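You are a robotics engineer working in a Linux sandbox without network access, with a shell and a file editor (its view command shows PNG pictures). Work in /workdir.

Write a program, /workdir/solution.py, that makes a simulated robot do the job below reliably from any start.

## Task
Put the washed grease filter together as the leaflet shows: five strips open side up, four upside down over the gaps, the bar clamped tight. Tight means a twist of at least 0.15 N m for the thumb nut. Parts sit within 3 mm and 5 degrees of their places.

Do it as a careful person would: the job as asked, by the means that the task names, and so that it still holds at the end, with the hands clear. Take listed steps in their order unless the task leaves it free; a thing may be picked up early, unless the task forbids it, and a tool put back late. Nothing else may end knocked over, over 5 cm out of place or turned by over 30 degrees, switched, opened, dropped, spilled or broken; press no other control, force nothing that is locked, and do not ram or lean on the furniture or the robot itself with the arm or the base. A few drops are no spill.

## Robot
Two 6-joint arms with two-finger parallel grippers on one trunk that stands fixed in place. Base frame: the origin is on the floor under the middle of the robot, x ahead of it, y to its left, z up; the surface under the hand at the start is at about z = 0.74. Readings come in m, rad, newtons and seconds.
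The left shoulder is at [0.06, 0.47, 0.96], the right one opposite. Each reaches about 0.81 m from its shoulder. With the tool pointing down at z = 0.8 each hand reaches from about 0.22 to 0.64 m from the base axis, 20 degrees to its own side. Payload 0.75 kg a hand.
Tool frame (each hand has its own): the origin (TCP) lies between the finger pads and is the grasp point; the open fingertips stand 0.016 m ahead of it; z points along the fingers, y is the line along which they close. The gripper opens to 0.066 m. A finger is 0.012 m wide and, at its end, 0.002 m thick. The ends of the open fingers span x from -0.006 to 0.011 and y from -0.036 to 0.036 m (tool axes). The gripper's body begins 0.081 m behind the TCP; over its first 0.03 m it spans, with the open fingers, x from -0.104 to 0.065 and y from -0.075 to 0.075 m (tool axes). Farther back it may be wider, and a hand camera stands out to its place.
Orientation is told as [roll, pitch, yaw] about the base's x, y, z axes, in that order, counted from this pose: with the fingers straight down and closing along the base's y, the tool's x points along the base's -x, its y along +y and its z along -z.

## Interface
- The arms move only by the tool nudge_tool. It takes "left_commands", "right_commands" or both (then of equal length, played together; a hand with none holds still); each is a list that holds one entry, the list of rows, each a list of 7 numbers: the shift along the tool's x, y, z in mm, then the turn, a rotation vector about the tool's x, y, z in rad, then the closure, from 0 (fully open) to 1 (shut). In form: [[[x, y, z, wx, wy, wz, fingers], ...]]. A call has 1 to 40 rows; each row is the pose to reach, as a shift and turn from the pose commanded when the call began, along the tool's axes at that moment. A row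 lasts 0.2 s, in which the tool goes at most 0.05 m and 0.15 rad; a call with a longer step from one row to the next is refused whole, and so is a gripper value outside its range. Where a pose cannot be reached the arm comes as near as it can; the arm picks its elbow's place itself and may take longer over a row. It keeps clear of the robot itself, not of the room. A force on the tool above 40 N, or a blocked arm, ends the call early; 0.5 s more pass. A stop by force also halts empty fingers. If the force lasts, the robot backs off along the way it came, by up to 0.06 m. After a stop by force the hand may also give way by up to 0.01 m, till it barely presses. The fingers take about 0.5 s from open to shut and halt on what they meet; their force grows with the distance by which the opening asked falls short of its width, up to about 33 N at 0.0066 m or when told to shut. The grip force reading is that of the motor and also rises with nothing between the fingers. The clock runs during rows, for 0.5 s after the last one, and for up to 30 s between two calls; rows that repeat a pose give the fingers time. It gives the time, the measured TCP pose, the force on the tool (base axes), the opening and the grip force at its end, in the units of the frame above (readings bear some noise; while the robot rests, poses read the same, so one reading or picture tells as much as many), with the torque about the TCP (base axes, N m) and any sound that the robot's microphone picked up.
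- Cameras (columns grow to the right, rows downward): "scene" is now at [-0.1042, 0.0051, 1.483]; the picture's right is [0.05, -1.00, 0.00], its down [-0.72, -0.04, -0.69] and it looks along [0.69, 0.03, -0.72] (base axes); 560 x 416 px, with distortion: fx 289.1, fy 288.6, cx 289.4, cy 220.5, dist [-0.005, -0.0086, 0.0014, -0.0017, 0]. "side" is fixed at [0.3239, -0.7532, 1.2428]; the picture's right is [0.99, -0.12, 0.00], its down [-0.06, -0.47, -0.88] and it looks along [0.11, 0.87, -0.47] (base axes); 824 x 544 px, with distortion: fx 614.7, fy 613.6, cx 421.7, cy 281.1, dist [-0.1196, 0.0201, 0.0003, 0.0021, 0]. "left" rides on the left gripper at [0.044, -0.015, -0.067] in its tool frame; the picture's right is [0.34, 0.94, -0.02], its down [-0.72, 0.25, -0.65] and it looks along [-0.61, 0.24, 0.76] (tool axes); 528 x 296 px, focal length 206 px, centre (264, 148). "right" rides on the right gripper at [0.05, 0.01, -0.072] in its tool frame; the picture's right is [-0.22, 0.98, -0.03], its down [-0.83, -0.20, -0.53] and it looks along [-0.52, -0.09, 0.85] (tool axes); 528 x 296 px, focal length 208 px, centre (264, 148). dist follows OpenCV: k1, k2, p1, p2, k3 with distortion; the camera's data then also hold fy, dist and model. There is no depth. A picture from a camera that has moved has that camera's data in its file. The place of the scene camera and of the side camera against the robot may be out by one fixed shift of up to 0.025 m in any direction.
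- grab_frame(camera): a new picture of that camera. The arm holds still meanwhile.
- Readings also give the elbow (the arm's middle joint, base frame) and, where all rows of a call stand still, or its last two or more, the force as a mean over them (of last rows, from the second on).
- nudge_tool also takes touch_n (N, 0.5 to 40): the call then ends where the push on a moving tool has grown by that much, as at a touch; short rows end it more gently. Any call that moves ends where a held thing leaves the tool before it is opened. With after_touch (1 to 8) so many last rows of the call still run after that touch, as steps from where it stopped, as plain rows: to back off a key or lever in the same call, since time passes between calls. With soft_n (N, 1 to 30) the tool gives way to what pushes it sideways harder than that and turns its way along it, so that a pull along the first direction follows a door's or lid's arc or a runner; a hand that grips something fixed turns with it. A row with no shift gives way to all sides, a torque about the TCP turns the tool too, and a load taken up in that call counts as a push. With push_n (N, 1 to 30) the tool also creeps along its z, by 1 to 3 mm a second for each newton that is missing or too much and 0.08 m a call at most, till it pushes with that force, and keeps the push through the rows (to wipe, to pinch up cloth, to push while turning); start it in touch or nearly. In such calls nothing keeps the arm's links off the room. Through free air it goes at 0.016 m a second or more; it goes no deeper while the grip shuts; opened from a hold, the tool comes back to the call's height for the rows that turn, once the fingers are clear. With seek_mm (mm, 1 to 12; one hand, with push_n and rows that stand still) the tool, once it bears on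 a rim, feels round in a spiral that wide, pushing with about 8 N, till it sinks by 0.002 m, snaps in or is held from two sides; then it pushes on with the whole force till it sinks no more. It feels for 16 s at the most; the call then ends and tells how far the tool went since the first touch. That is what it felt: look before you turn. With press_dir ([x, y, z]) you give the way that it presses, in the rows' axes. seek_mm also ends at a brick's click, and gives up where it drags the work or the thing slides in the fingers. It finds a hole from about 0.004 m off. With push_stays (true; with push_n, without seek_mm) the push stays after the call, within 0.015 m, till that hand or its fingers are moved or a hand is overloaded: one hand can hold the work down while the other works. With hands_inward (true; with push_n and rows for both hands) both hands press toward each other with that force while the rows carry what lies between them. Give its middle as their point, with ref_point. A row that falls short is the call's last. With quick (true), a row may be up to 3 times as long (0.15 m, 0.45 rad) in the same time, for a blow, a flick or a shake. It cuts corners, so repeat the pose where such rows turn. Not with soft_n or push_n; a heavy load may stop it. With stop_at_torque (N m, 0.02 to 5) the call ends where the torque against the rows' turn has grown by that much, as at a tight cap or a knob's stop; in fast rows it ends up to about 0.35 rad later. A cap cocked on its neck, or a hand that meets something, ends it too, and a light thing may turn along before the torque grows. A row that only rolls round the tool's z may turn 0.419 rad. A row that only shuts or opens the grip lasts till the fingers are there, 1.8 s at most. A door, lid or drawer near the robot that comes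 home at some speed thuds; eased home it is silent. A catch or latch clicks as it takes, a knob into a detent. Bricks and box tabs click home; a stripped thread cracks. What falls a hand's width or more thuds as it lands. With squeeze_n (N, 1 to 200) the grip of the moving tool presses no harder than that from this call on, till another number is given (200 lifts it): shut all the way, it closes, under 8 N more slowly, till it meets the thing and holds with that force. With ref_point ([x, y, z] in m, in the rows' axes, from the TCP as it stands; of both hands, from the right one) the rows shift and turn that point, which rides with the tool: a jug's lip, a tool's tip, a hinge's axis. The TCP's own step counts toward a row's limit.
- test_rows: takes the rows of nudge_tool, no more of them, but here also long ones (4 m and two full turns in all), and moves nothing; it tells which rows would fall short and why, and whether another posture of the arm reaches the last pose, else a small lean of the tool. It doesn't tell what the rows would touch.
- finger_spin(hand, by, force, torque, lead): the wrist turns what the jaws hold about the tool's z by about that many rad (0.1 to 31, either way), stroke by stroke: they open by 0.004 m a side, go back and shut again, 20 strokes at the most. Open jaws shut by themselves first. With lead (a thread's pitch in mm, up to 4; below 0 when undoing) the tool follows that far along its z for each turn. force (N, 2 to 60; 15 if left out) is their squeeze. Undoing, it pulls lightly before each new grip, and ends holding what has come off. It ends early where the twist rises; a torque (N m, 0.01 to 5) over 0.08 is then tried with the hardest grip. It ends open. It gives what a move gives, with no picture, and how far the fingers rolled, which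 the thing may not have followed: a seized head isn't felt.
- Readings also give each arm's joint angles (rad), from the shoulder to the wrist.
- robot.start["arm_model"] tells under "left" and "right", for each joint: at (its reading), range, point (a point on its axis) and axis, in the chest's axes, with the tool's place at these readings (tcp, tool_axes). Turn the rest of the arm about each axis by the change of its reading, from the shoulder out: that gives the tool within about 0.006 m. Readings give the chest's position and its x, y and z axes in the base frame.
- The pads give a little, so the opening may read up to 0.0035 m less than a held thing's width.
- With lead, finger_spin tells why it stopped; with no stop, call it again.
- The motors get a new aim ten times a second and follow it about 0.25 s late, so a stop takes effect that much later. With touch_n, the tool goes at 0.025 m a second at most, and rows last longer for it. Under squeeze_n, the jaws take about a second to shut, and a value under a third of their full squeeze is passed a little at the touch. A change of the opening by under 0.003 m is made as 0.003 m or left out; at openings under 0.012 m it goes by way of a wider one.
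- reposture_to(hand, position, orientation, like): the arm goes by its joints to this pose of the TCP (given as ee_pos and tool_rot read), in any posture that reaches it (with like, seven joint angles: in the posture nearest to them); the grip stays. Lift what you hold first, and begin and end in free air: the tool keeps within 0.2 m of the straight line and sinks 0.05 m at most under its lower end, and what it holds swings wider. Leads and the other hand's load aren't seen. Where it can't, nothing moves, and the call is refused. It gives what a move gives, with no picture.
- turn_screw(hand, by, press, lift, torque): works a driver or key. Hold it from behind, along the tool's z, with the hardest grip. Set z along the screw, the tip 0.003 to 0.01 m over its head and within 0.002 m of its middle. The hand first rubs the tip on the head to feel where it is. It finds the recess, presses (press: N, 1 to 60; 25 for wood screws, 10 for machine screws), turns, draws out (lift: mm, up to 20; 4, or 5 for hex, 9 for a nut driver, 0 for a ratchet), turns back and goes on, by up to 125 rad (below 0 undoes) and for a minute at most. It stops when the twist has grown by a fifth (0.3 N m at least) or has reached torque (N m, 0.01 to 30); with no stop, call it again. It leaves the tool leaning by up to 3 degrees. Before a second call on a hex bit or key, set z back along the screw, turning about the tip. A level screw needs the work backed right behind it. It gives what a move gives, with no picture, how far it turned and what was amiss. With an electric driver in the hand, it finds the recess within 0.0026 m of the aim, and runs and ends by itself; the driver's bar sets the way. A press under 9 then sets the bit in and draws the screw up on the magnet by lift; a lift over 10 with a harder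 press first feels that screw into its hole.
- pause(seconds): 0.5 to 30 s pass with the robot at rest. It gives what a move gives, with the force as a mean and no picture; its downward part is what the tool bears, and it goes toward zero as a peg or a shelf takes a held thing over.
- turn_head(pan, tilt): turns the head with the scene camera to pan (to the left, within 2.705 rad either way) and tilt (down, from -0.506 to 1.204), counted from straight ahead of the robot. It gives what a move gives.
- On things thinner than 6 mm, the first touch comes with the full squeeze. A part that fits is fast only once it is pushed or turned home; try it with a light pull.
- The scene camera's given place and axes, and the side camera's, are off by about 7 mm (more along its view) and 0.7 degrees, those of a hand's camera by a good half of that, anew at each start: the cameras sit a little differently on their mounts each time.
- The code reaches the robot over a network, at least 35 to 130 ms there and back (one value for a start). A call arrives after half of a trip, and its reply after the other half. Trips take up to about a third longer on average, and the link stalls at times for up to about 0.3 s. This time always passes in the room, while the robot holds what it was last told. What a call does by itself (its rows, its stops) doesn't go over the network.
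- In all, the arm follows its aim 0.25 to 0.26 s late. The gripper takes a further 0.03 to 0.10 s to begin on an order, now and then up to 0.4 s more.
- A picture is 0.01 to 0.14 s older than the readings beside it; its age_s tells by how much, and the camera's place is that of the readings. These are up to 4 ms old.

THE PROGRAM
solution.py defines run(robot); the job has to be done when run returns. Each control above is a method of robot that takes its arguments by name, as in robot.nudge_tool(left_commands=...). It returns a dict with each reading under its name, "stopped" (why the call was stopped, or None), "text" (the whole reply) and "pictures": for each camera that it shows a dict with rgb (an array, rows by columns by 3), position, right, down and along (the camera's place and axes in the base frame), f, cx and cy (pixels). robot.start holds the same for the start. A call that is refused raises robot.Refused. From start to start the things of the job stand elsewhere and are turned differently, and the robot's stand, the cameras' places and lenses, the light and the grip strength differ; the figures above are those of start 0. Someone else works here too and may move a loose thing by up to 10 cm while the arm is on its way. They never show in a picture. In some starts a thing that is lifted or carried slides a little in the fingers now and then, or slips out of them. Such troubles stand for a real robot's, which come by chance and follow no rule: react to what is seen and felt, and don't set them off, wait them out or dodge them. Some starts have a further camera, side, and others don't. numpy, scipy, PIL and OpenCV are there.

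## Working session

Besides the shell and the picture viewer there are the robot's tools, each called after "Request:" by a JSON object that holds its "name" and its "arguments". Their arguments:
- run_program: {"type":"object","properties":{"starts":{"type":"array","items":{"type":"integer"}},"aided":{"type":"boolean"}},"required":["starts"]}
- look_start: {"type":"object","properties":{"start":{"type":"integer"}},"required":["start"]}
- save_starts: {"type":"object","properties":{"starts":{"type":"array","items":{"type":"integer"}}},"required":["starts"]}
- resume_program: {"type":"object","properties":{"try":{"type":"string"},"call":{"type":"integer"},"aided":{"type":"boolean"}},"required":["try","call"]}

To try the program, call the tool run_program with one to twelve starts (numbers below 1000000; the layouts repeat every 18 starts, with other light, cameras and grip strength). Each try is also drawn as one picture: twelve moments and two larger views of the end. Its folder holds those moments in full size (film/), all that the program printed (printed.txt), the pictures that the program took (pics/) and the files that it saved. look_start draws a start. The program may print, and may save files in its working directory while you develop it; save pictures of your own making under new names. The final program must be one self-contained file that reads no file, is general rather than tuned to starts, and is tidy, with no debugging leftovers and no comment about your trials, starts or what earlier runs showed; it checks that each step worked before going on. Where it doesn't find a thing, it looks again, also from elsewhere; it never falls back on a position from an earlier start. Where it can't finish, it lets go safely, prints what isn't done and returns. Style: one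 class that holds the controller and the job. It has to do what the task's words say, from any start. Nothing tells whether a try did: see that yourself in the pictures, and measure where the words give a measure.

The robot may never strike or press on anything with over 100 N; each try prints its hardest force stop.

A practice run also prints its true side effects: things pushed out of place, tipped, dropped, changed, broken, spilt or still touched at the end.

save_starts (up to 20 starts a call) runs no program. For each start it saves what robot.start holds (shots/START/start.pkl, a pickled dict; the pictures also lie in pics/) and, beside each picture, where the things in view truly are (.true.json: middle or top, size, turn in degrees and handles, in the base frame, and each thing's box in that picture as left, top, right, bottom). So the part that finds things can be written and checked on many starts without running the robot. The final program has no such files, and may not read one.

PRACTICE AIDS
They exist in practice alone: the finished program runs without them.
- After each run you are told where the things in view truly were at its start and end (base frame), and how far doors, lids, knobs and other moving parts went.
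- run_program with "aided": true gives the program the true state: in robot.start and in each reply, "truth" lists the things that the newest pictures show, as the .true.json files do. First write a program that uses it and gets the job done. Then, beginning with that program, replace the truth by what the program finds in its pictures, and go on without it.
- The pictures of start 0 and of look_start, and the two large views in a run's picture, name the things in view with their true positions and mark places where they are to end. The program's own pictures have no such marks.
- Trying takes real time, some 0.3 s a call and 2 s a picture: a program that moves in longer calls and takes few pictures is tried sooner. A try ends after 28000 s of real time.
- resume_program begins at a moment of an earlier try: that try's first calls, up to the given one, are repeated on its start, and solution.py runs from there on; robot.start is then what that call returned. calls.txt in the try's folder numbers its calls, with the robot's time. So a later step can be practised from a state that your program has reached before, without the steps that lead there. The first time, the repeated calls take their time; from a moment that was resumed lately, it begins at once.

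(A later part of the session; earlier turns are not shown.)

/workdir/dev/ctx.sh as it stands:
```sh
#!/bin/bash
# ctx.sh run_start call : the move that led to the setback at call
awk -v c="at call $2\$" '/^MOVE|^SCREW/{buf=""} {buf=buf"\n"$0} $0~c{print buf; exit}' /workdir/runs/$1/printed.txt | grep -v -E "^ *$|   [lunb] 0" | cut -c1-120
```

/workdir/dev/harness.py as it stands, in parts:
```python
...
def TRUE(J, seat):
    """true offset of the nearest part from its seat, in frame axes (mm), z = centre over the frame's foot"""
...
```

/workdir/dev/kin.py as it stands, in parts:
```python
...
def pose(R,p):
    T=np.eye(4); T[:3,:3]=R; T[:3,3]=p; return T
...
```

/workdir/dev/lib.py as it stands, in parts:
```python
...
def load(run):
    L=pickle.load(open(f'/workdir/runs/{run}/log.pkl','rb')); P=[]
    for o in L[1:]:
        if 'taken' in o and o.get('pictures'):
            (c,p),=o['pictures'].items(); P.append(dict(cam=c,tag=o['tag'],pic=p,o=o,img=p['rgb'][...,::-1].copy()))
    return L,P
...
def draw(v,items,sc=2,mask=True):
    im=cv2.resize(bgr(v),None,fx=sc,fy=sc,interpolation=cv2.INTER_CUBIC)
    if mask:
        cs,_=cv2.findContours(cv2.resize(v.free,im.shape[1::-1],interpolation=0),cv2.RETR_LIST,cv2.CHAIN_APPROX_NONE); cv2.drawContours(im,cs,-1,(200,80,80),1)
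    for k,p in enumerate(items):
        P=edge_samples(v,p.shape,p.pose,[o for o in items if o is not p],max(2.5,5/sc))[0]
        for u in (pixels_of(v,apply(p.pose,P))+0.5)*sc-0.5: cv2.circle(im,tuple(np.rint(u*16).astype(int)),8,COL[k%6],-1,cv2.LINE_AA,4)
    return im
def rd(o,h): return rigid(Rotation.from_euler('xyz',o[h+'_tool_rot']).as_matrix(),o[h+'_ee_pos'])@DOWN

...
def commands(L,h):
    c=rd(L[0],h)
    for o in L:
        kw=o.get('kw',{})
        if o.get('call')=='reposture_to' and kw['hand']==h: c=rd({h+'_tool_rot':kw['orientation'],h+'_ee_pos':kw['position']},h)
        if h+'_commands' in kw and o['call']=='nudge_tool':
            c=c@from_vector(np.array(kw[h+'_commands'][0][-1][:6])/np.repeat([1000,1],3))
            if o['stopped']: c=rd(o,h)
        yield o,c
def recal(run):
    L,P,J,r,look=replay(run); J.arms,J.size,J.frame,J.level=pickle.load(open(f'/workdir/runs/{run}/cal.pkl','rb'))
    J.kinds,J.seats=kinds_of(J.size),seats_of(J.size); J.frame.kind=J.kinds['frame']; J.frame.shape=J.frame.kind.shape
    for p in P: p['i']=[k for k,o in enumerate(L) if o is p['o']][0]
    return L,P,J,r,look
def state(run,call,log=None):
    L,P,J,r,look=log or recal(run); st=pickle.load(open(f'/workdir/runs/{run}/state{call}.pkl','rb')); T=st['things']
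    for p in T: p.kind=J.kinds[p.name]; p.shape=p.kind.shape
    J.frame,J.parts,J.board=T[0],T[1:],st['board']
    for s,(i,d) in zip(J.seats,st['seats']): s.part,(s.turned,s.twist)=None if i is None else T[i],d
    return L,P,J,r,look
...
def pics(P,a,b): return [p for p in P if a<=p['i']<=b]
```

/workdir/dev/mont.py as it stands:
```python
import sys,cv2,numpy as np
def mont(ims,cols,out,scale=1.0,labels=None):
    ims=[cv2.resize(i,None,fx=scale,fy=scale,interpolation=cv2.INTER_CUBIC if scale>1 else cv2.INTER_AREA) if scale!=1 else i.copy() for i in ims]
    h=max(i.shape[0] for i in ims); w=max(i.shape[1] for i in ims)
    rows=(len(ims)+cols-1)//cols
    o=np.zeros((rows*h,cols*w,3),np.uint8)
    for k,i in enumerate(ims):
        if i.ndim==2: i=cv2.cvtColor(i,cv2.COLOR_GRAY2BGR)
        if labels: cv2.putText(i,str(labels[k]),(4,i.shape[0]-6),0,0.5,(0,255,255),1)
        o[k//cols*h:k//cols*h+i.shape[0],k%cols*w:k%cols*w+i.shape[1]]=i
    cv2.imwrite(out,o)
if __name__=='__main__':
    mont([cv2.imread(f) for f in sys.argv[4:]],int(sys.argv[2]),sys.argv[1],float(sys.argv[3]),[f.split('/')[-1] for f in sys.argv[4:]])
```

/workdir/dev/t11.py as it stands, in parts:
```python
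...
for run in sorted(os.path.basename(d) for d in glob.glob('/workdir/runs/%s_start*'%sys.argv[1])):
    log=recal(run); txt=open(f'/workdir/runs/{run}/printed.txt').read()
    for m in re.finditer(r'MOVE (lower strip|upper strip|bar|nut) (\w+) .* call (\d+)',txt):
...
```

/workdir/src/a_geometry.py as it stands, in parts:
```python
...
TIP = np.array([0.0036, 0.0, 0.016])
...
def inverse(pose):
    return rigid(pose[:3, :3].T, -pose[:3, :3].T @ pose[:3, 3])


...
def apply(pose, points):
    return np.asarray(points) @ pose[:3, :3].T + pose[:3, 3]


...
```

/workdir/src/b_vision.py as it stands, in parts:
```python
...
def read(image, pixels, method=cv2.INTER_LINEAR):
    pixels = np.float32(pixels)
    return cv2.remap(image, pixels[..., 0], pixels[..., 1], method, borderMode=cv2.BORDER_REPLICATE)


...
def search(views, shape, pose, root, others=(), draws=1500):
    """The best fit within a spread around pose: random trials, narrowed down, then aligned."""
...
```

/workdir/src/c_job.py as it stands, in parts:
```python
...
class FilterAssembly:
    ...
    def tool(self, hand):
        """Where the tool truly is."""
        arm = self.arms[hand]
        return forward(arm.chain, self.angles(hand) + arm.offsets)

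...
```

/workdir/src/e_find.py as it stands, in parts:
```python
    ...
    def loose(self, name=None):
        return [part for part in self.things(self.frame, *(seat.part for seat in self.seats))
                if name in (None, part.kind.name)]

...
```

```bash
cd /workdir; export OMP_NUM_THREADS=1; cat > dev/t13.py <<'E'
from lib import *
import re
for run in sys.argv[1:]:
    log=recal(run); txt=open(f'/workdir/runs/{run}/printed.txt').read()
    for blk in txt.split('MOVE ')[1:]:
        m=re.match(r'upper strip (\w+) .*lean (\S+) .* seat (\S+) call (\d+)',blk)
        if not m or 'Setback' in blk or 'eated' not in blk.lower(): continue
        h,c=m[1],int(m[4]); L,P,J,r,look=state(run,c-1,log)
        J.arms=pickle.load(open(f'/workdir/runs/{run}/state{c-1}.pkl','rb'))['arms']
        C=[x[1] for x in commands(L,h)]
        cl=lambda k:L[k].get('kw',{}).get(h+'_commands',[[[None]]])[0][-1][-1]
        k=c
        while cl(k)!=1: k+=1
        while cl(k) in(1,None): k+=1
        def tip(k): J.reading=L[k]; return apply(inverse(J.frame.pose)@J.tool(h),TIP)*1000-(float(m[3]),0,0)
        def off(k): return (inverse(J.frame.pose)[:3,:3]@(C[k]-rd(L[k],h))[:3,3])*1000
        res=re.findall(r'(seated|UNSEATED) \S+ \[([^\]]*)\] TRUE (.*)',blk)
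        seats=[s for s in J.seats[5:9] if s.part or abs(s.pose[0,3]*1000-float(m[3]))<2]
        i=[abs(s.pose[0,3]*1000-float(m[3]))<2 for s in seats].index(True)
        print(run[4:],h[0],m[3].rjust(3),m[2].rjust(5),'at',tip(k-1).round(1),'open',(tip(k)-tip(k-1)).round(1),'up',(tip(k+1)-tip(k)).round(1),'cmd-off',off(k-1).round(),'-> %.1f'%-float(res[i][1].split()[1]))
E
cd dev; python3 t13.py 022_start7 022_start6 022_start2 022_start14 022_start0 022_start17
```

```text
start7 l  69 -0.16 at [ 0.1 13.9 14.1] open [ 5.2  2.8 -3.2] up [-1.1  0.5 33.2] cmd-off [ 4. -1.  2.] -> 3.8
start7 l  69  0.00 at [ 0.3 -0.7 14.9] open [ 6.4 -1.7 -2. ] up [ 0.4  1.  33. ] cmd-off [ 6. -5.  5.] -> 3.8
start7 l  69  0.00 at [ 0.1 -0.5 14.6] open [ 7.  -2.  -2.1] up [-0.   0.8 33.3] cmd-off [ 7. -5.  5.] -> 3.5
start7 l  69  0.00 at [ 1.7 -0.4 13.8] open [ 4.4 -1.9 -0.5] up [ 0.   0.6 32.7] cmd-off [ 5. -5.  6.] -> 4.0
start7 l  69  0.00 at [ 0.  -1.4 15. ] open [ 4.2 -1.9 -0.8] up [-0.7  0.4 34. ] cmd-off [ 5. -5.  7.] -> 2.4
start7 l  69  0.00 at [ 0.  -0.8 15.3] open [ 5.3 -3.  -0.5] up [-1.   0.8 34.6] cmd-off [ 6. -5.  7.] -> 3.0
start7 l  69  0.00 at [-0.  -0.2 16.1] open [ 4.4 -1.8 -1. ] up [-0.7 -0.  35. ] cmd-off [ 4. -5.  7.] -> 2.1
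start7 l  69  0.00 at [ 0.3 -1.  19. ] open [ 5.4 -2.3 -1.3] up [ 0.5  1.2 34.2] cmd-off [ 6. -5.  6.] -> 3.6
start7 l  69  0.00 at [-1.1 -0.8 15.6] open [ 3.8 -1.4 -0.4] up [ 0.4  0.8 34. ] cmd-off [ 4. -5.  7.] -> 0.4
start7 r -69  0.00 at [ 1.3  1.2 13.3] open [-1.   0.  -1.3] up [ 0.4 -0.6 35.8] cmd-off [ 1. -7. 10.] -> 1.4
start7 r -23 -0.16 at [ 0.7 -1.1 16.2] open [-0.4  0.5 -1.3] up [-0.1  0.5 34.9] cmd-off [ 3. -5. 11.] -> 0.5
start7 r  23  0.32 at [ 0.2 -0.8 14.7] open [-4.1 -0.5 -2.4] up [-0.4 -0.3 34. ] cmd-off [-3. -6. 12.] -> -2.3
start6 l  69  0.00 at [-0.3 -1.7 14.2] open [ 7.3 -0.2  0.1] up [-0.3  0.2 34.3] cmd-off [ 7. -6.  9.] -> 3.6
start6 l  69  0.00 at [ 1.1  3.  14. ] open [ 7.9 -3.5 -1. ] up [-0.1  0.4 33.4] cmd-off [10. -6.  7.] -> 3.9
start6 l  69  0.00 at [-0.2 -1.3 14.5] open [ 5.3 -1.8 -0.5] up [ 0.3  0.5 34.2] cmd-off [ 6. -6.  8.] -> 1.7
start6 r -69  0.00 at [ 0.4 -0.3 14.5] open [-0.4 -0.6 -1.4] up [ 0.  -0.4 34.1] cmd-off [ 5. -6.  8.] -> 0.8
start6 r -23 -0.16 at [-0.2 -0.9 15.3] open [-2.3 -0.7 -0.7] up [ 0.2 -0.5 35.4] cmd-off [ 1. -5. 11.] -> -0.0
start6 l  23  0.32 at [-0.5  0.4 13.1] open [ 6.7 -1.5 -0.2] up [-1.  -0.5 36. ] cmd-off [ 7. -5.  8.] -> 2.6
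start6 l  23  0.00 at [-0.3  1.4 13.8] open [ 5.7 -2.5 -0.4] up [ 1.1  0.6 32.8] cmd-off [ 7. -4.  7.] -> 3.2
start6 l  23  0.00 at [ 1.2  0.5 14.4] open [ 4.9 -0.5 -1.8] up [ 0.2  0.2 33.6] cmd-off [ 5. -3.  9.] -> 3.3
start6 l  23  0.00 at [-0.6  0.7 15.4] open [ 5.3 -2.  -1.3] up [-0.1 -0.  34. ] cmd-off [ 6. -4.  9.] -> 2.7
start6 l  23  0.00 at [ 0.2 -0.6 15.3] open [ 0.2 -0.3 -0.9] up [ 0.6  0.1 34.5] cmd-off [-5. -1. 16.] -> 0.3
start6 l  69  0.00 at [ 0.3 -0.3 14.3] open [ 6.9 -2.2 -0.9] up [ 0.5  1.2 33.1] cmd-off [ 9. -4.  8.] -> 4.0
start6 l  69  0.00 at [ 0.  -0.4 13.9] open [ 0.2  0.3 -0.4] up [ 1.2  1.7 32.5] cmd-off [-5. -0. 13.] -> -0.1
start2 r -74  0.32 at [-0.1 31.3 14.2] open [-5.6 -0.5 -4.6] up [ 2.2 -2.  38.3] cmd-off [-4. -7. 11.] -> -2.9
start2 l  25 -0.32 at [ 0.1  0.7 14.8] open [ 2.9  2.8 -2.3] up [-1.2  0.7 34.3] cmd-off [0. 0. 6.] -> 3.6
start2 l  25  0.00 at [ 1.7 -0.2 16.3] open [ 2.5 -1.6  0. ] up [ 0.2  0.6 35.8] cmd-off [ 2. -6.  9.] -> 2.5
start2 l  25  0.00 at [ 0.4  2.7 17. ] open [ 3.4 -0.8 -0.1] up [-1.   0.1 37.6] cmd-off [ 3. -6. 11.] -> 1.8
start2 r -74  0.32 at [ 0.8 30.  17. ] open [-0.7  0.6 -0.3] up [ 0.8 -0.  37. ] cmd-off [ 2. -5. 12.] -> -0.0
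start2 r -25 -0.32 at [ 0.1  2.6 14.3] open [-5.2 -0.6 -2.4] up [ 1.3 -0.8 37.2] cmd-off [-6. -7. 13.] -> -3.0
start2 r -25 -0.32 at [-1.7  0.3 17.1] open [-3.4  0.4 -0.6] up [ 0.1 -0.  36.9] cmd-off [-4. -6. 12.] -> -1.3
start2 l  74  0.00 at [ 0.5 -0.2 16.2] open [ 4.4 -0.2 -2.1] up [-1.1 -0.5 37.4] cmd-off [ 3. -5. 10.] -> 2.0
start2 l  74  0.00 at [-0.1  2.2 14.5] open [ 3.9 -0.3 -2. ] up [-1.  -0.7 38.1] cmd-off [ 2. -6. 13.] -> 1.8
start14 r -74 -0.16 at [ 0.5 13.7 15.1] open [-3.7 -0.3 -3. ] up [ 0.5 -0.1 35.5] cmd-off [-3. -6. 10.] -> -1.5
start14 r -25  0.00 at [-0.7 -0.4 16.3] open [-3.9 -1.1 -1.3] up [-0.1  0.8 34.1] cmd-off [-2. -5.  8.] -> -2.8
start14 r -25  0.00 at [ 0.1 -0.7 16. ] open [-4.7 -2.5 -0.3] up [ 0.9 -0.6 35.1] cmd-off [-5. -7.  8.] -> -2.7
start14 r -25  0.00 at [ 0.4  1.3 15.3] open [-1.1  0.9 -1.8] up [ 0.3 -0.8 35.7] cmd-off [ 5. -3. 18.] -> -0.2
start14 r  25  0.00 at [-0.1 -0.7 16.2] open [-5.3  0.1 -4.4] up [ 0.6 -0.8 35.3] cmd-off [-4. -5.  9.] -> -3.4
start14 r  25  0.00 at [ 0.3  0.2 15.1] open [-2.8 -0.9 -0.8] up [ 0.7 -0.8 37. ] cmd-off [-2. -5. 10.] -> -0.3
start14 r  74  0.16 at [ 0.4 13.5 18. ] open [-4.1 -1.  -2.4] up [ 0.3 -0.7 36.1] cmd-off [-1. -6. 12.] -> -2.1
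start14 l  74  0.00 at [-1.4 -0.2 13.2] open [ 2.9 -0.2 -0.7] up [-2.7 -1.4 39.2] cmd-off [ 2. -5. 10.] -> 0.4
start0 r -68  0.16 at [-0.3 -0.9 13.5] open [ 0.6 -1.2 -0.1] up [-1.2 -0.9 35.7] cmd-off [ 3. -7. 11.] -> -0.1
start0 r -23  0.32 at [ 0.1 15.1 16.5] open [ 0.3 -0.2 -0.7] up [-0.5 -0.4 35.4] cmd-off [ 3. -8. 12.] -> -0.2
start0 r  23  0.00 at [-1.1  0.7 16.1] open [ 0.2 -0.1 -0.1] up [ 0.2 -0.4 37.2] cmd-off [ 2. -7. 10.] -> 0.4
start0 r  68 -0.16 at [-0.8 15.3 12.2] open [-3.9 -1.4 -1.7] up [ 0.1 -0.4 33.7] cmd-off [-3. -6. 10.] -> -0.8
start17 r -67 -0.32 at [-0.5  1.1 11.5] open [-4.7  0.3 -3.6] up [ 1.3 -0.5 37.3] cmd-off [-1. -5. 10.] -> -2.7
start17 r -67 -0.32 at [-1.4 -0.4 14. ] open [-3.5  0.3 -2.9] up [ 3.3 -1.3 37.6] cmd-off [-2. -5. 12.] -> -1.0
start17 r -22  0.00 at [-0.9  0.6 13.1] open [-4.3 -3.  -0.6] up [ 1.  -1.4 35.9] cmd-off [-3. -7.  9.] -> -2.5
start17 r -22  0.00 at [-0.8  1.6 13.6] open [ 0.1  0.4 -0.5] up [-0.5  0.9 35.7] cmd-off [ 4. -5.  8.] -> -0.1
start17 r  22  0.16 at [ 2.8 -1.7 13.1] open [-3.3 -1.1 -1.9] up [ 1.3 -0.1 35.3] cmd-off [-1. -6. 13.] -> -1.5
start17 r  67  0.00 at [-1.1  0.8 12.7] open [-1.6 -1.3 -1.6] up [ 0.9  0.2 37.5] cmd-off [ 1. -7. 11.] -> -1.9
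```

```bash
cd /workdir; awk '/call 697/{f=1} f' runs/022_start7/printed.txt | grep -v -E "^   [lnb] [01]\.|^ *$|own |settle" | cut -c1-130 | head -90
```

```text
MOVE upper strip right cost 0.9 lean 0.32 [0. 0. 4.] seat 23 call 697
   found err [-0.5  0.9 -1.7] tilt 0/180 0.88 0.78 moved 1.1
   gap 28.8 of 29.4 33.0
   frame 0.67 393 [ 0.2 -0.8 -0.6]
   hold 0.90 [ -0.2   0.    0.9 -12.4  -5.7  -0.8] err [-0.8  0.7 -1. ] tilt 2/179
   in [ 1.9 -0.4 -0.3] [-6.8, -12.0, 2.1]
   in [-0.6  0.9  1.3] [-8.8, -12.9, 2.3]
 -1.0 -1.0 -0.9 -1.2 -1.3 -1.2 -0.9 -0.1
   frame 0.64 619 [0.1 0.8 0.2]
   seated 0.93 [ 0.1 -1.1 -0.7  3.1  2.   1.2] TRUE [ 0.9  0.4 19. ]
   seated 0.89 [-0.8  1.8 -0.5  2.3  0.8  5.1] TRUE [-1.7 -1.2 19. ]
   UNSEATED 0.90 [-0.   2.3 -0.7  0.9  1.3  0.4] TRUE [-1.9 -1.2 19. ]
   seated 0.87 [ -0.5  -0.4  -0.6   0.2   0.9 -10.7] TRUE [ 0.9 -1.8 19. ]
MOVE upper strip left cost 0.0 lean 0.00 [0. 0. 4.] seat 23 call 735
   found err [-0.6 -0.9 -1.7] tilt 0/180 0.93 0.84 moved 0.6
   gap 28.4 of 29.4 33.1
Setback: the left arm stopped short: stopped in row 9 (left hand): the held thing left the tool; the commanded pose is now the mea
   at call 744
   refind [0.51 0.51 0.28 0.25 0.27 0.29 0.32]
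   frame 0.51 857 [-0.1 -0.  -0. ]
   seated 0.92 [-0.1 -1.3 -0.4  0.5  1.   0.3] TRUE [ 0.9  0.2 19. ]
   seated 0.89 [-0.5  1.8 -0.2 -0.5  0.1  6.6] TRUE [-1.7 -1.2 19. ]
   seated 0.87 [ -0.6  -0.2  -0.1  -0.1  -0.7 -14.2] TRUE [ 0.9 -1.6 19. ]
stock
   u 0.77 err [  1.2   1.4 -13.7] tilt 1/0
restock
   u 0.68 err [-6.2  0.7 17.7] tilt 26/180
MOVE upper strip right cost 2.2 lean 0.32 [0. 0. 8.] seat 23 call 813
   found err [-0.7  1.7  5.7] tilt 31/180 0.80 0.72 moved 13.2
MOVE upper strip right cost 4.1 lean -0.32 [-14.   0.   4.] seat 23 call 819
   found err [0.4 1.6 1.8] tilt 20/180 0.80 0.60 moved 4.1
   gap 30.0 of 29.4 33.0
   frame 0.63 491 [ 1.  -0.8  0.5]
   hold 0.87 [ 0.4  0.1  3.9 64.   9.5 -5.4] err [-1.2  1.2  0. ] tilt 4/172
   in [1.4 3.  7.7] [-7.2, -12.0, 6.4]
   frame 0.63 483 [-0.2  0.3  2.2]
   hold 0.88 [-0.2  0.   0.3  1.9 50.3 -5. ] err [-0.3  1.6  0.5] tilt 5/174
   in [3.1 2.2 7.4] [-6.7, -11.2, 5.3]
   frame 0.63 492 [ 0.2  0.2 -0.1]
   hold 0.87 [  0.1   0.4   0.2 -20.3  32.7  -8. ] err [-0.4  1.1 -0. ] tilt 6/173
   in [3.9 2.  7.2] [-5.7, -10.3, 4.0]
   frame 0.63 497 [-0.  -0.2 -0.4]
   hold 0.86 [  0.    0.1  -0.1 -13.3  29.   -3.1] err [ 0.5  0.1 -0.3] tilt 7/172
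   in [3.7 2.6 7. ] [-5.1, -9.4, 3.0]
   frame 0.63 501 [-0.   0.2  0.7]
   hold 0.83 [ -0.4   0.5  -0.3 -14.   18.5   0.8] err [0.4 1.6 0.4] tilt 8/171
   in [-3.6  3.7  6.3] [-1.2, 0.4, 7.8]
Setback: the upper strip won't go into its place
   at call 875
   refind [0.53 0.53 0.33 0.26 0.33 0.29 0.25]
   frame 0.53 854 [-0.   0.  -0.2]
   UNSEATED 0.77 [ -0.3  -5.5   1.5 201.9  10.5   0.6] TRUE [ 6.6 -2.1 19. ]
   UNSEATED 0.90 [-0.8  2.2 -0.3 -0.2 -0.1  2.2] TRUE [ 0.1 -2.7 19. ]
   seated 0.89 [ -0.4   0.4   0.    0.6  -1.6 -13.1] TRUE [ 1.5 -3.6 19. ]
stock
   u 0.77 err [0.1 2.1 0.7] tilt 12/154
   u 0.90 err [ 0.6 -0.6 -1. ] tilt 0/180
   u 0.70 err [-2.3  2.3 11.6] tilt 1/0
restock
   u 0.77 err [0.1 2.1 0.7] tilt 12/154
   u 0.90 err [ 0.6 -0.6 -1. ] tilt 0/180
   u 0.77 err [-1.5  2.2 11.7] tilt 1/0
MOVE upper strip right cost 6.4 lean 0.00 [-14.   0.   8.] seat -69 call 955
   found err [-0.5  3.5 10.8] tilt 1/0 0.72 0.64 moved 1.9
   at call 963
   refind [0.38 0.38 0.26 0.24 0.28 0.26 0.23]
   frame 0.38 985 [ 0.  0. -0.]
Setback: the frame isn't where it was
   at call 1026
   refind [0.38 0.38 0.25 0.25 0.28 0.26 0.24]
   frame 0.38 988 [-0. -0. -0.]
Setback: the frame isn't where it was
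   at call 1088
   refind [0.38 0.38 0.26 0.28 0.24 0.26 0.23]
   frame 0.38 992 [-0.  -0.  -0.1]
Setback: the frame isn't where it was
   at call 1150
Not done: a upper strip isn't in its place; a upper strip isn't in its place; a upper strip isn't in its place; a bar isn't in its
FINAL [ 4.2 1.5 19. ] [-1.5 -0.3 19. ] [ 4.6 0.7 19. ] [ 0.1 -0.3 19. ] [ 99.9 115.  13. ] [ 7.7 149.5  8. ] [162.6 117.9  8. ] tw
calls 1162 pics 385 real 3234 cpu 404 robot 1910
```

```bash
cd /workdir; export OMP_NUM_THREADS=1; cat > dev/t14.py <<'E'
from lib import *
import re
for f in sorted(glob.glob('/workdir/runs/*/printed.txt')):
    txt=open(f).read()
    if 'left the tool' not in txt or not any(a in f for a in sys.argv[1:]): continue
    run=f.split('/')[-2]; L=pickle.load(open(f'/workdir/runs/{run}/log.pkl','rb'))
    for k,o in enumerate(L):
        if o.get('call')=='nudge_tool' and o.get('stopped') and 'left the tool' in o['stopped']:
            h='left' if 'left hand' in o['stopped'] else 'right'
            mv=[m for m in re.finditer(r'MOVE (.*) call (\d+)',txt) if int(m[2])<=k]
            p=np.array(o[h+'_ee_pos']); T={}
            for q in L[k+1:k+70]:
                if q.get('call')=='grab_frame':
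                    for t in q.get('truth') or []: T[t['name'],tuple(t['centre'])]=t
            odd=[(t['name'][:7],t['tilt'],t['centre']) for t in T.values() if 3<t['tilt']<177 and t['name']!='leaflet']
            print(run,k,'t %.0f'%o['t'],'n',len(mv),mv[-1][1][:22] if mv else '',o['stopped'][8:18],'z %.3f'%p[2],odd[:3])
E
cd dev; python3 t14.py /0; ls ../runs | wc -l; for n in $(ls ../runs | cut -c1-3 | uniq); do echo -n "$n: "; ls ../runs | grep ^$n | sed 's/.*start//' | tr '\n' ' '; echo; done
```

```text
019_start10 722 t 1265 n 17 upper strip left cost  in row 7 ( z 0.827 []
019_start13 125 t 227 n 1 lower strip left cost  in row 6 ( z 0.814 []
019_start13 729 t 1224 n 17 nut right cost 0.0 lea in row 20  z 0.814 []
019_start13 750 t 1259 n 17 nut right cost 0.0 lea in row 20  z 0.810 []
019_start2 786 t 1324 n 20 bar left cost 1.1 lean in row 4 ( z 0.808 []
019_start5 282 t 472 n 9 lower strip right cost in row 9 ( z 0.818 []
022_start17 186 t 350 n 3 lower strip left cost  in row 14  z 0.822 []
022_start17 563 t 906 n 14 upper strip right cost in row 6 ( z 0.802 []
022_start7 281 t 514 n 7 upper strip left cost  in row 18  z 0.828 []
022_start7 744 t 1195 n 21 upper strip left cost  in row 9 ( z 0.828 []
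022_start9 177 t 315 n 3 lower strip left cost  in row 10  z 0.835 []
38
002: 0 
003: 0 1 
005: 0 1 10 13 2 3 
006: 0 1 2 
007: 0 
008: 1 
009: 0 
019: 10 13 15 2 3 4 5 7 8 
020: 3 
021: 8 
022: 0 11 12 14 15 16 17 2 5 6 7 9 
```

```bash
cd /workdir; dev/ctx.sh 022_start0 335 | grep -v -E "own|frame"; dev/ctx.sh 022_start14 440| grep -v -E "own|frame"; dev/ctx.sh 022_start17 677; dev/ctx.sh 022_start5 854 | cut -c1-100; dev/ctx.sh 022_start9 1006; dev/ctx.sh 022_start2 508
```

```text
MOVE lower strip left cost 1.1 lean 0.00 [  0. -14.   4.] seat 90 call 275
   found err [-0.3  0.6 -1.3] tilt 0/0 0.86 0.86 moved 0.8
   settle 2 [ 1.1 -0.2  1. ]
   gap 0.7 of 1.3 33.2
   hold 0.68 [ 6.3 -0.6  0.1 -1.4 -5.7 -0.5] err [-6.  -0.9 -0.7] tilt 0/0
   settle 4 [ 0.6 -0.2  1.4  0.6 -0.   1. ]
   in [ 0.3 -1.7  4.2] [-8.3, 7.5, 4.8]
   in [ 0.3 -3.9 12.6] [-11.9, 9.0, 13.2]
   hold 0.76 [   0.3   -0.    -1.2    0.1 -113.5   -8.1] err [-6.5 -1.  -0.4] tilt 7/9
   settle 1 [-0.  -0.1 -0.3  0.  -0.6  0.2]
   in [ 1.3 -1.4  4.4] [-8.9, 6.8, 4.9]
   in [-0.  -3.5 13.3] [-12.2, 11.1, 14.6]
   hold 0.73 [  0.    0.2   2.   -0.3 -75.3  -3.6] err [-7.3 -0.3 -3.8] tilt 11/15
   settle 3 [ 0.3  0.  -0.   0.4 -0.6 -0.3]
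   in [ 2.5 -1.5  6.2] [-9.3, 7.3, 4.6]
   hold 0.72 [ 0.6  0.1 -0.5 -1.4 13.7  2.6] err [-7.6 -0.6 -2.7] tilt 10/11
   settle 2 [ 0.2  0.  -0.3  0.3 -0.4 -0.4]
   in [ 1.1 -1.1  4.9] [-9.6, 6.1, 5.8]
   in [ 0.3 -3.9 12.1] [-13.2, 8.5, 13.9]
   hold 0.66 [  -1.5   -0.     0.9   -1.5 -104.3   -5.8] err [-5.5 -0.6 -4.3] tilt 16/19
   settle 4 [ 0.5 -0.7  2.   0.5 -0.8  1.9]
   in [ 0.  -1.4  4.4] [-10.5, 8.4, 4.0]
   in [-1.6 -3.7 11.1] [-14.1, 9.2, 11.6]
Setback: the lower strip won't go into its place
   at call 335
MOVE upper strip left cost 1.9 lean 0.32 [-30.   0.   5.] seat -25 call 377
   found err [-0.9  0.7 -1.2] tilt 0/180 0.91 0.82 moved 2.5
   settle 2 [ 0.3 -0.   1.5]
   gap 30.7 of 31.5 33.8
   hold 0.90 [-0.5 -0.7  0.9 12.2  4.3 -5.4] err [-1.5  0.8 -2. ] tilt 1/180
   settle 2 [-0.2 -0.6  0.6 -0.2 -0.4  0.8]
   in [-3.1 -3.4  1.3] [-0.2, -0.8, 4.2]
   in [ 0.4 -4.1  8.5] [0.0, -2.5, 11.3]
   hold 0.88 [ 0.6  0.  -0.4 -8.9  1.1  0.9] err [-0.3  0.  -0.3] tilt 1/180
   settle 5 [ 0.4 -0.7  1.1  0.4 -0.3  1.5]
   in [-3.4 -2.9  0.9] [0.7, -3.6, 6.7]
   in [ 0.9 -3.6  8.8] [-0.5, -1.6, 12.8]
   hold 0.89 [ 0.5  0.4 -0.9  2.9 -0.5 -0.2] err [-0.5 -0.  -0.9] tilt 1/179
   settle 3 [-0.3 -0.   0.3 -0.3 -0.1  0.3]
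   in [-3.4 -4.2  2.7] [-1.5, -0.7, 4.5]
   in [ 1.3 -4.2  9.5] [1.8, -4.2, 7.5]
   hold 0.89 [ 0.4 -0.1 -0.4 -3.  -2.9 -0.4] err [-0.2 -0.7  0.1] tilt 0/179
   settle 5 [ 0.9 -0.3  1.6  1.  -0.3  2.1]
   in [-3.7 -4.5  2.3] [-0.9, -0.3, 4.5]
   in [ 1.6 -4.5 10. ] [3.6, -5.4, 7.9]
   hold 0.88 [-0.3 -0.2  0.3 -1.3 -6.2  0.7] err [-0.4 -0.8 -0.4] tilt 0/179
   settle 1 [ 0.  -0.3  1.2  0.  -0.4  1.1]
   in [-4.5 -4.3  1.7] [-0.1, -1.7, 3.1]
   in [ 1.5 -4.5  9.5] [3.2, -5.4, 7.1]
Setback: the upper strip won't go into its place
   at call 440
MOVE frame right cost 0.2 lean 0.00 [-118.  -27.   19.] [ 0.49 -0.17] call 668
   frame 0.71 274 [-0.2 -1.6 -3.5]
   settle 1 [-0.1  0.4  0.3]
   down [1.2 2.6 4.5]
Setback: the fingers didn't get down round the frame
   at call 677
MOVE nut left cost 0.0 lean 0.00 [0. 0. 6.] seat 121 call 835
   found err [ 4.3  1.5 -0.6] tilt 0/0 0.76 0.76 moved 1.1
   settle 2 [ 1.2 -0.5  0.3]
   down [ 0.2 -1.   0.5]
   gap 23.0 of 24.2 29.7
   frame 0.72 298 [-0.4  0.5 -5.8]
   own 215 [-0.1  0.   0.3]
   hold 0.69 [ 0.8 -0.3 -0.4 -3.   2.6  0.1] err [0.3 1.7 0.9] tilt 0/0
   settle 1 [-0.7  0.1 -0.6 -0.7  0.1 -0.6]
   in [ 0.2 -0.7  6.5] [0.7, 2.0, 10.0]
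, tilt: [0.099, 0.901] [ 2.7 -0.1 -0.4] [11.4, -9.7, 8.9]
Setback: the left arm stopped short: row 1 (row 1: the arm can't take that pose from this posture; s
   at call 854
MOVE nut left cost 0.0 lean 0.00 [0. 0. 5.] seat 120 call 1002
   found err [5.7 0.1 0.6] tilt 0/0 0.36 0.19 moved 0.7
Setback: the nut isn't where it was
   at call 1006
MOVE upper strip right cost 6.4 lean 0.00 [-30.   0.   5.] [ 0.52 -0.19] call 497
   found err [-0.3 -0.3 -1.2] tilt 0/180 0.85 0.76 moved 1.0
   settle 2 [ 1.1 -0.5  0.7]
   down [0.8 0.4 4.7]
Setback: the fingers didn't get down round the upper strip
   at call 508
```

```bash
cd /workdir; export OMP_NUM_THREADS=1; cat > dev/t8.py <<'E'
from lib import *
L,P,J,r,look=state('022_start16',186)
ps=pics(P,187,206); print([(p['i'],p['cam']) for p in ps])
V=[look(p) for p in ps[1:5]]
ims=[draw(v,[J.frame],1.25) for v in V]
cv2.imwrite('/workdir/v/a.png',np.vstack([np.hstack(ims[k:k+2]) for k in range(0,len(ims)//2*2,2)]))
E
cd dev; python3 t8.py
```

```text
[(191, 'left'), (193, 'left'), (200, 'left'), (202, 'left'), (203, 'right')]
```

View /workdir/v/a.png

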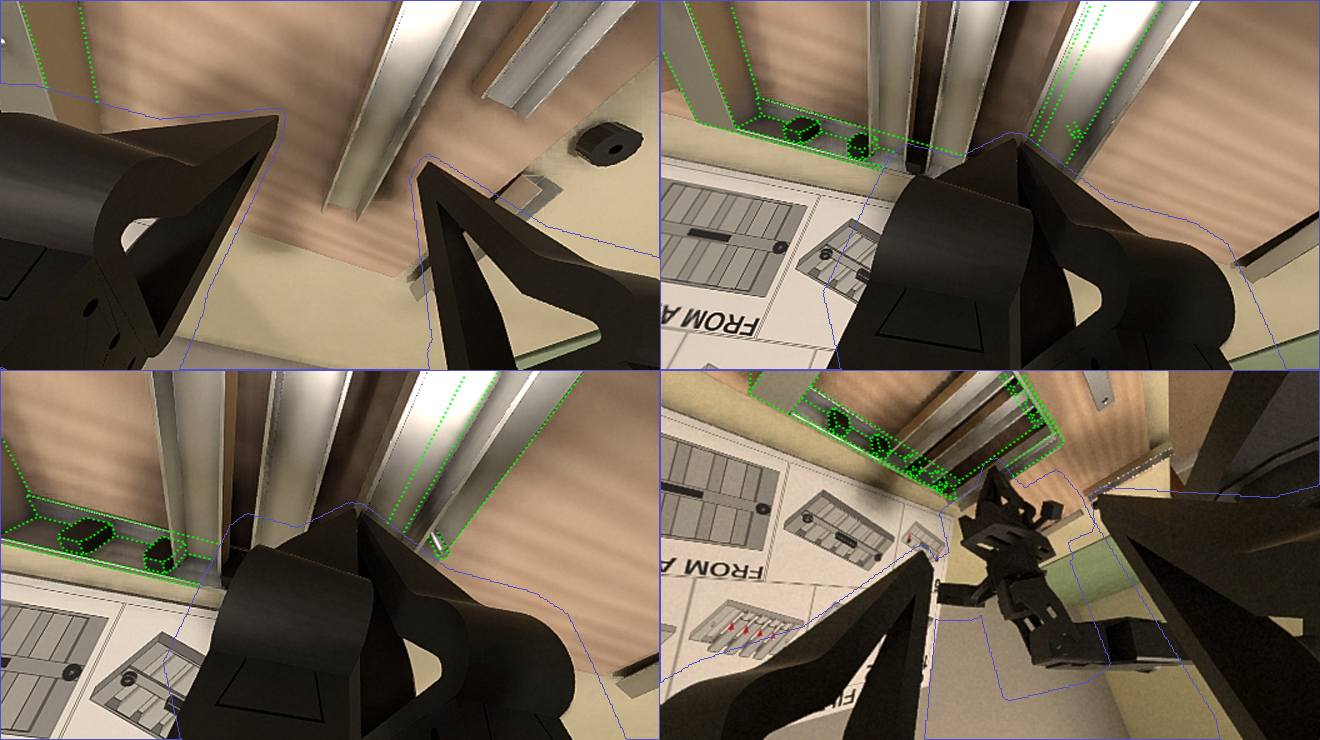

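```bash
cd /workdir; export OMP_NUM_THREADS=1; cat > dev/t8.py <<'E'
import re,glob,numpy as np
n=0
for f in sorted(glob.glob('/workdir/runs/022*/printed.txt')):
    for blk in open(f).read().split('MOVE ')[1:]:
        m=re.search(r'hold (\S+) \[([^\]]*)\] err \[([^\]]*)\] (.*)',blk)
        if not m: continue
        n+=1
        d=np.array(m[2].split(),float); e=np.array(m[3].split(),float)
        if abs(d[0])>1.6 or abs(d[2])>2 or abs(d[3:]).max()>60 or ('seat' in blk.split('\n')[0] and abs(e[:2]).max()>1.9): print(f.split('/')[-2][4:],blk.split('\n')[0].replace('  ',' ').replace('cost','').replace('strip',''),m[1],d.round(1).tolist(),e.tolist(),m[4])
print(n)
E
python3 dev/t8.py
```

```text
start0 lower  left  0.0 lean 0.00 [0. 0. 4.] seat 45 call 118 0.73 [2.8, -0.2, -1.3, -23.7, -10.6, 2.1] [-2.5, -1.3, 1.1] tilt 1/0
start0 lower  left  1.1 lean 0.00 [ 0. -14.  4.] seat 90 call 275 0.68 [6.3, -0.6, 0.1, -1.4, -5.7, -0.5] [-6.0, -0.9, -0.7] tilt 0/0
start0 lower  left  1.0 lean 0.00 [ 0. -14.  4.] seat 90 call 409 0.75 [5.5, -0.2, 1.5, -0.5, -3.3, -0.1] [-5.9, -0.3, -1.6] tilt 0/0
start0 lower  right  1.3 lean -0.16 [ 0. 14. 4.] seat -90 call 456 0.68 [1.0, -1.0, 2.4, 1.1, -14.4, -7.5] [1.7, -2.3, -1.6] tilt 0/1
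start0 upper  right  1.0 lean 0.32 [-14.  0.  4.] seat -23 call 513 0.85 [-1.1, -0.1, 2.4, -5.5, -15.4, -4.2] [-0.3, -0.3, -0.8] tilt 2/179
start12 lower  left  1.1 lean 0.00 [ 0. 15. 5.] seat -99 call 249 0.69 [0.3, 0.5, -1.3, -1.0, 0.1, 5.7] [-2.4, -0.1, 2.3] tilt 1/1
start12 nut right  0.0 lean 0.00 [0. 0. 7.] seat -130 call 525 0.66 [0.7, 0.0, -0.2, 3.1, -10.0, -0.1] [-3.3, -1.3, 0.8] tilt 0/0
start12 nut left  0.0 lean 0.00 [0. 0. 7.] seat 130 call 921 0.65 [1.2, 0.0, -0.4, 1.2, -3.3, -0.0] [3.3, 1.3, 1.8] tilt 0/1
start14 lower  left  0.0 lean 0.00 [0. 0. 5.] seat 49 call 117 0.75 [2.5, -0.8, -1.9, 32.5, 2.8, -1.6] [-1.6, -2.2, 1.7] tilt 2/0
start14 lower  left  0.0 lean 0.00 [0. 0. 5.] seat 0 call 216 0.69 [2.5, 0.3, 1.0, 58.7, -44.8, 12.1] [-1.5, 0.6, -2.0] tilt 3/1
start14 lower  left  2.1 lean 0.32 [-15. 15.  5.] seat -99 call 298 0.67 [-4.2, 0.7, 0.8, -1.7, -55.3, 2.7] [-3.6, -1.7, -2.6] tilt 3/1
start15 lower  left  1.3 lean 0.16 [ 0. 16. 6.] seat -102 call 311 0.75 [-0.6, -1.0, 2.7, -1.6, -14.4, -9.4] [0.8, -0.1, 0.0] tilt 2/1
start15 upper  right  0.3 lean 0.16 [ 0. -0. 6.] seat 76 call 487 0.86 [-0.7, 0.4, -1.1, -3.3, 25.7, 3.0] [-3.0, 0.1, 0.2] tilt 1/180
start16 lower  left  1.0 lean 0.00 [ 0. -14.  4.] seat 92 call 187 0.81 [4.8, -0.3, 1.0, -6.1, -8.6, 0.8] [-4.3, -0.1, -1.4] tilt 1/0
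start17 lower  left  0.2 lean -0.16 [ 0. -0. 4.] seat 45 call 118 0.67 [-0.5, 0.2, 1.5, -48.7, -23.6, 7.1] [2.2, -0.9, -2.4] tilt 3/0
start17 lower  left  0.2 lean 0.16 [0. 0. 4.] seat 0 call 148 0.69 [-0.9, -0.2, 0.6, -15.1, -4.6, 3.0] [-1.4, 2.0, -0.6] tilt 1/1
start17 nut right  0.0 lean 0.00 [0. 0. 5.] seat -118 call 836 0.69 [0.1, 0.0, 0.3, -0.4, -1.5, -0.0] [-2.2, -0.2, -0.3] tilt 0/0
start2 lower  left  0.0 lean 0.00 [0. 0. 5.] seat 49 call 122 0.64 [1.7, -0.7, 0.8, 9.1, -26.5, 0.8] [-0.5, -1.0, -1.5] tilt 2/0
start2 lower  left  1.1 lean 0.00 [ 0. -15.  5.] seat 99 call 273 0.70 [4.2, -0.9, 1.1, -1.7, -5.6, 0.3] [-3.9, -1.2, -1.9] tilt 1/0
start2 upper  right  1.6 lean 0.32 [-30.  0.  5.] seat -74 call 329 0.87 [-1.2, -0.2, 0.3, 2.4, 12.8, -9.6] [-2.0, 0.4, -1.5] tilt 1/180
start2 nut right  0.0 lean 0.00 [0. 0. 7.] seat -130 call 803 0.69 [2.3, -0.3, 0.9, 2.3, 10.8, 0.0] [-1.7, 1.1, 0.2] tilt 1/1
start2 nut left  0.0 lean 0.00 [0. 0. 7.] seat 130 call 1126 0.68 [0.8, 0.0, -0.9, -3.6, 4.1, -0.0] [-2.4, 0.0, -0.2] tilt 1/1
start6 lower  left  0.2 lean -0.16 [ 0. -0. 4.] seat 46 call 203 0.72 [1.0, -0.4, 2.4, -14.9, 3.0, -1.0] [-1.2, 0.5, 1.0] tilt 1/1
start6 upper  left  0.8 lean 0.32 [0. 0. 4.] seat 23 call 650 0.91 [1.7, 0.0, 0.1, -9.9, -16.1, 0.3] [-0.7, 0.5, -0.0] tilt 1/180
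start7 upper  right  1.1 lean 0.00 [0. 0. 4.] [ 0.34 -0.23] call 254 0.92 [-1.7, -0.0, 1.5, -3.3, 2.4, -0.0] [-1.6, 2.1, -2.4] tilt 1/180
start7 upper  right  4.1 lean -0.32 [-14.  0.  4.] seat 23 call 819 0.87 [0.4, 0.1, 3.9, 64.0, 9.5, -5.4] [-1.2, 1.2, 0.0] tilt 4/172
start9 lower  left  0.2 lean -0.16 [ 0. -0. 4.] seat 0 call 138 0.71 [1.1, -0.6, 0.1, 22.4, -0.6, -5.7] [-1.8, -2.0, 0.3] tilt 1/0
start9 lower  left  0.7 lean 0.16 [-14. -0.  4.] seat -46 call 240 0.72 [1.3, -0.5, -0.1, 18.5, -72.3, -2.5] [0.0, -0.2, 0.3] tilt 5/5
start9 lower  left  1.2 lean 0.00 [14. 14. 4.] seat 91 call 272 0.75 [-4.0, -0.4, 2.2, -17.0, -36.2, 1.8] [5.3, -3.1, -1.8] tilt 2/0
187
```

```bash
cd /workdir; export OMP_NUM_THREADS=1; cat > dev/t8.py <<'E'
from lib import *
import re
ok,bad=[],[]
for f in sorted(glob.glob('/workdir/runs/022*/printed.txt')):
    for blk in open(f).read().split('MOVE ')[1:]:
        if 'strip' not in blk[:12]: continue
        for a,b in re.findall(r'   in \[([^\]]*)\].*\n   in \[([^\]]*)\]',blk):
            (bad if float(b.split()[2])>6 else ok).append(float(a.split()[2]))
print(np.sort(ok)[-15:],np.median(ok),np.sort(bad))
L,P,J,r,look=state('022_start9',1001)
ps=pics(P,1002,1006)
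V=[look(p) for p in ps]
ims=[draw(v,J.loose(),1.25) for v in V]
cv2.imwrite('/workdir/v/a.png',np.hstack(ims))
E
cd dev; python3 t8.py; grep -h -A1 "MOVE nut" ../runs/022*/printed.txt | grep found | sed 's/.*tilt//' | tr '\n' ';'
```

```text
[2.7 2.8 2.8 2.9 2.9 3.  3.  3.1 3.1 3.3 3.6 3.7 3.9 4.5 4.6] 1.1 [0.9 1.3 1.7 2.3 2.7 3.3 3.9 3.9 3.9 3.9 4.2 4.2 4.2 4.4 4.4 4.4 4.5 4.6 4.9 4.9]
 0/0 0.78 0.78 moved 0.3; 0/0 0.77 0.77 moved 1.2; 0/0 0.74 0.74 moved 0.3; 0/0 0.76 0.76 moved 1.2; 0/0 0.79 0.79 moved 0.3; 0/0 0.75 0.75 moved 1.4; 0/0 0.77 0.77 moved 0.3; 0/0 0.75 0.75 moved 0.8; 0/0 0.74 0.74 moved 0.4; 0/0 0.75 0.75 moved 0.7; 0/0 0.78 0.78 moved 0.8; 0/0 0.79 0.79 moved 1.1; 0/0 0.75 0.75 moved 0.4; 0/0 0.77 0.77 moved 1.6; 0/0 0.78 0.78 moved 0.6; 0/0 0.76 0.76 moved 1.1; 1/0 0.73 0.73 moved 0.3; 0/0 0.79 0.79 moved 0.8; 0/0 0.77 0.77 moved 1.1; 0/0 0.80 0.80 moved 0.8; 0/0 0.36 0.19 moved 0.7; 0/0 0.75 0.75 moved 0.4;
```

View /workdir/v/a.png

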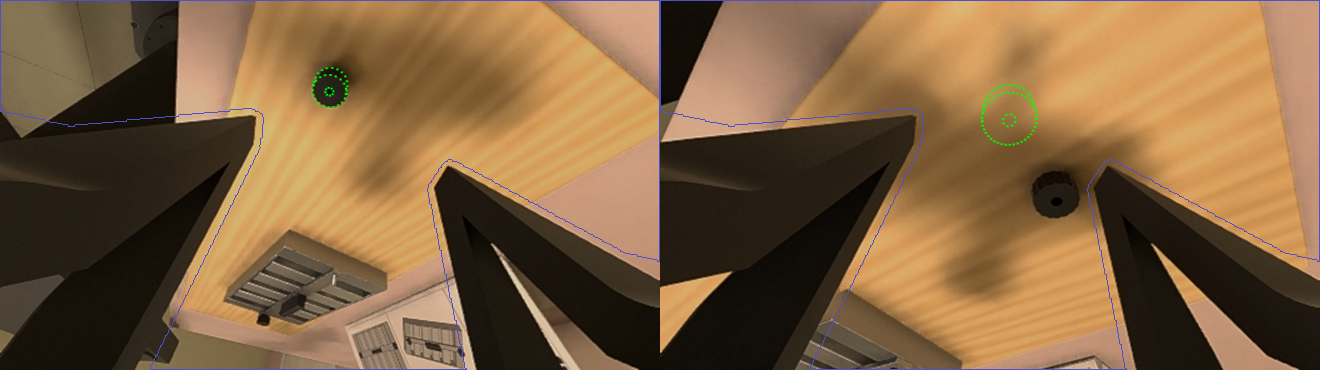

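```bash
cd /workdir; export OMP_NUM_THREADS=1; cat > dev/t15.py <<'E'
from lib import *
import re
for f in sorted(glob.glob(f'/workdir/runs/{sys.argv[1]}*/printed.txt')):
    t=open(f).read(); m=re.search(r'MOVE bar.*seat',t)
    if not m: continue
    a=re.findall(r'seated \S+ \[([^\]]*)\] TRUE \[([^\]]*)\]',t[:m.start()])[-4:]
    fin=re.findall(r'\[([^\]]*)\]',re.search('FINAL.*',t)[0])[:4]
    print(f.split('/')[-2][4:].ljust(8),'vision',[-float(x.split()[1]) for x,y in a],'true',[float(y.split()[0]) for x,y in a],'final',[float(y.split()[0]) for y in fin])
E
cd dev; python3 t15.py 022
```

```text
start0   vision [0.1, 0.2, -0.2, -0.8] true [-0.1, 0.4, -0.4, -0.9] final [-1.0, -0.6, -1.5, -2.2]
start11  vision [-1.0, -0.1, 0.3, -0.2] true [-1.0, 0.5, 0.5, -0.3] final [-1.7, -0.4, -0.3, -0.1]
start12  vision [-1.3, 0.5, -0.0, -1.2] true [-1.7, 0.8, 0.2, -1.4] final [-2.8, -0.2, 0.2, -1.3]
start14  vision [-1.1, 0.2, 0.0, 0.4] true [-2.0, -0.3, 0.4, 1.1] final [-2.0, -0.4, 0.4, 1.1]
start15  vision [0.1, 1.2, -0.0, -1.7] true [0.3, 1.4, 0.6, -1.3] final [-0.7, 0.4, -0.4, -2.3]
start17  vision [-0.4, 0.3, -1.1, -1.9] true [-0.2, 0.6, 0.1, -0.8] final [-1.1, -0.4, -1.6, -0.1]
start2   vision [-0.6, -1.6, 1.7, 1.8] true [-1.0, -2.3, 1.4, 1.0] final [-1.1, -0.8, 2.7, 1.9]
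start5   vision [0.7, -0.6, 0.1, 1.1] true [-0.2, -1.1, -0.9, 0.0] final [1.5, -0.1, 0.3, 0.7]
start6   vision [0.7, 0.3, 0.2, -0.1] true [0.7, -0.1, 0.2, -0.4] final [0.4, -0.1, -0.7, -1.4]
start9   vision [-0.3, -1.0, 1.6, 0.7] true [-0.6, -1.9, 1.4, 0.4] final [-0.4, -1.0, 1.4, 1.2]
```

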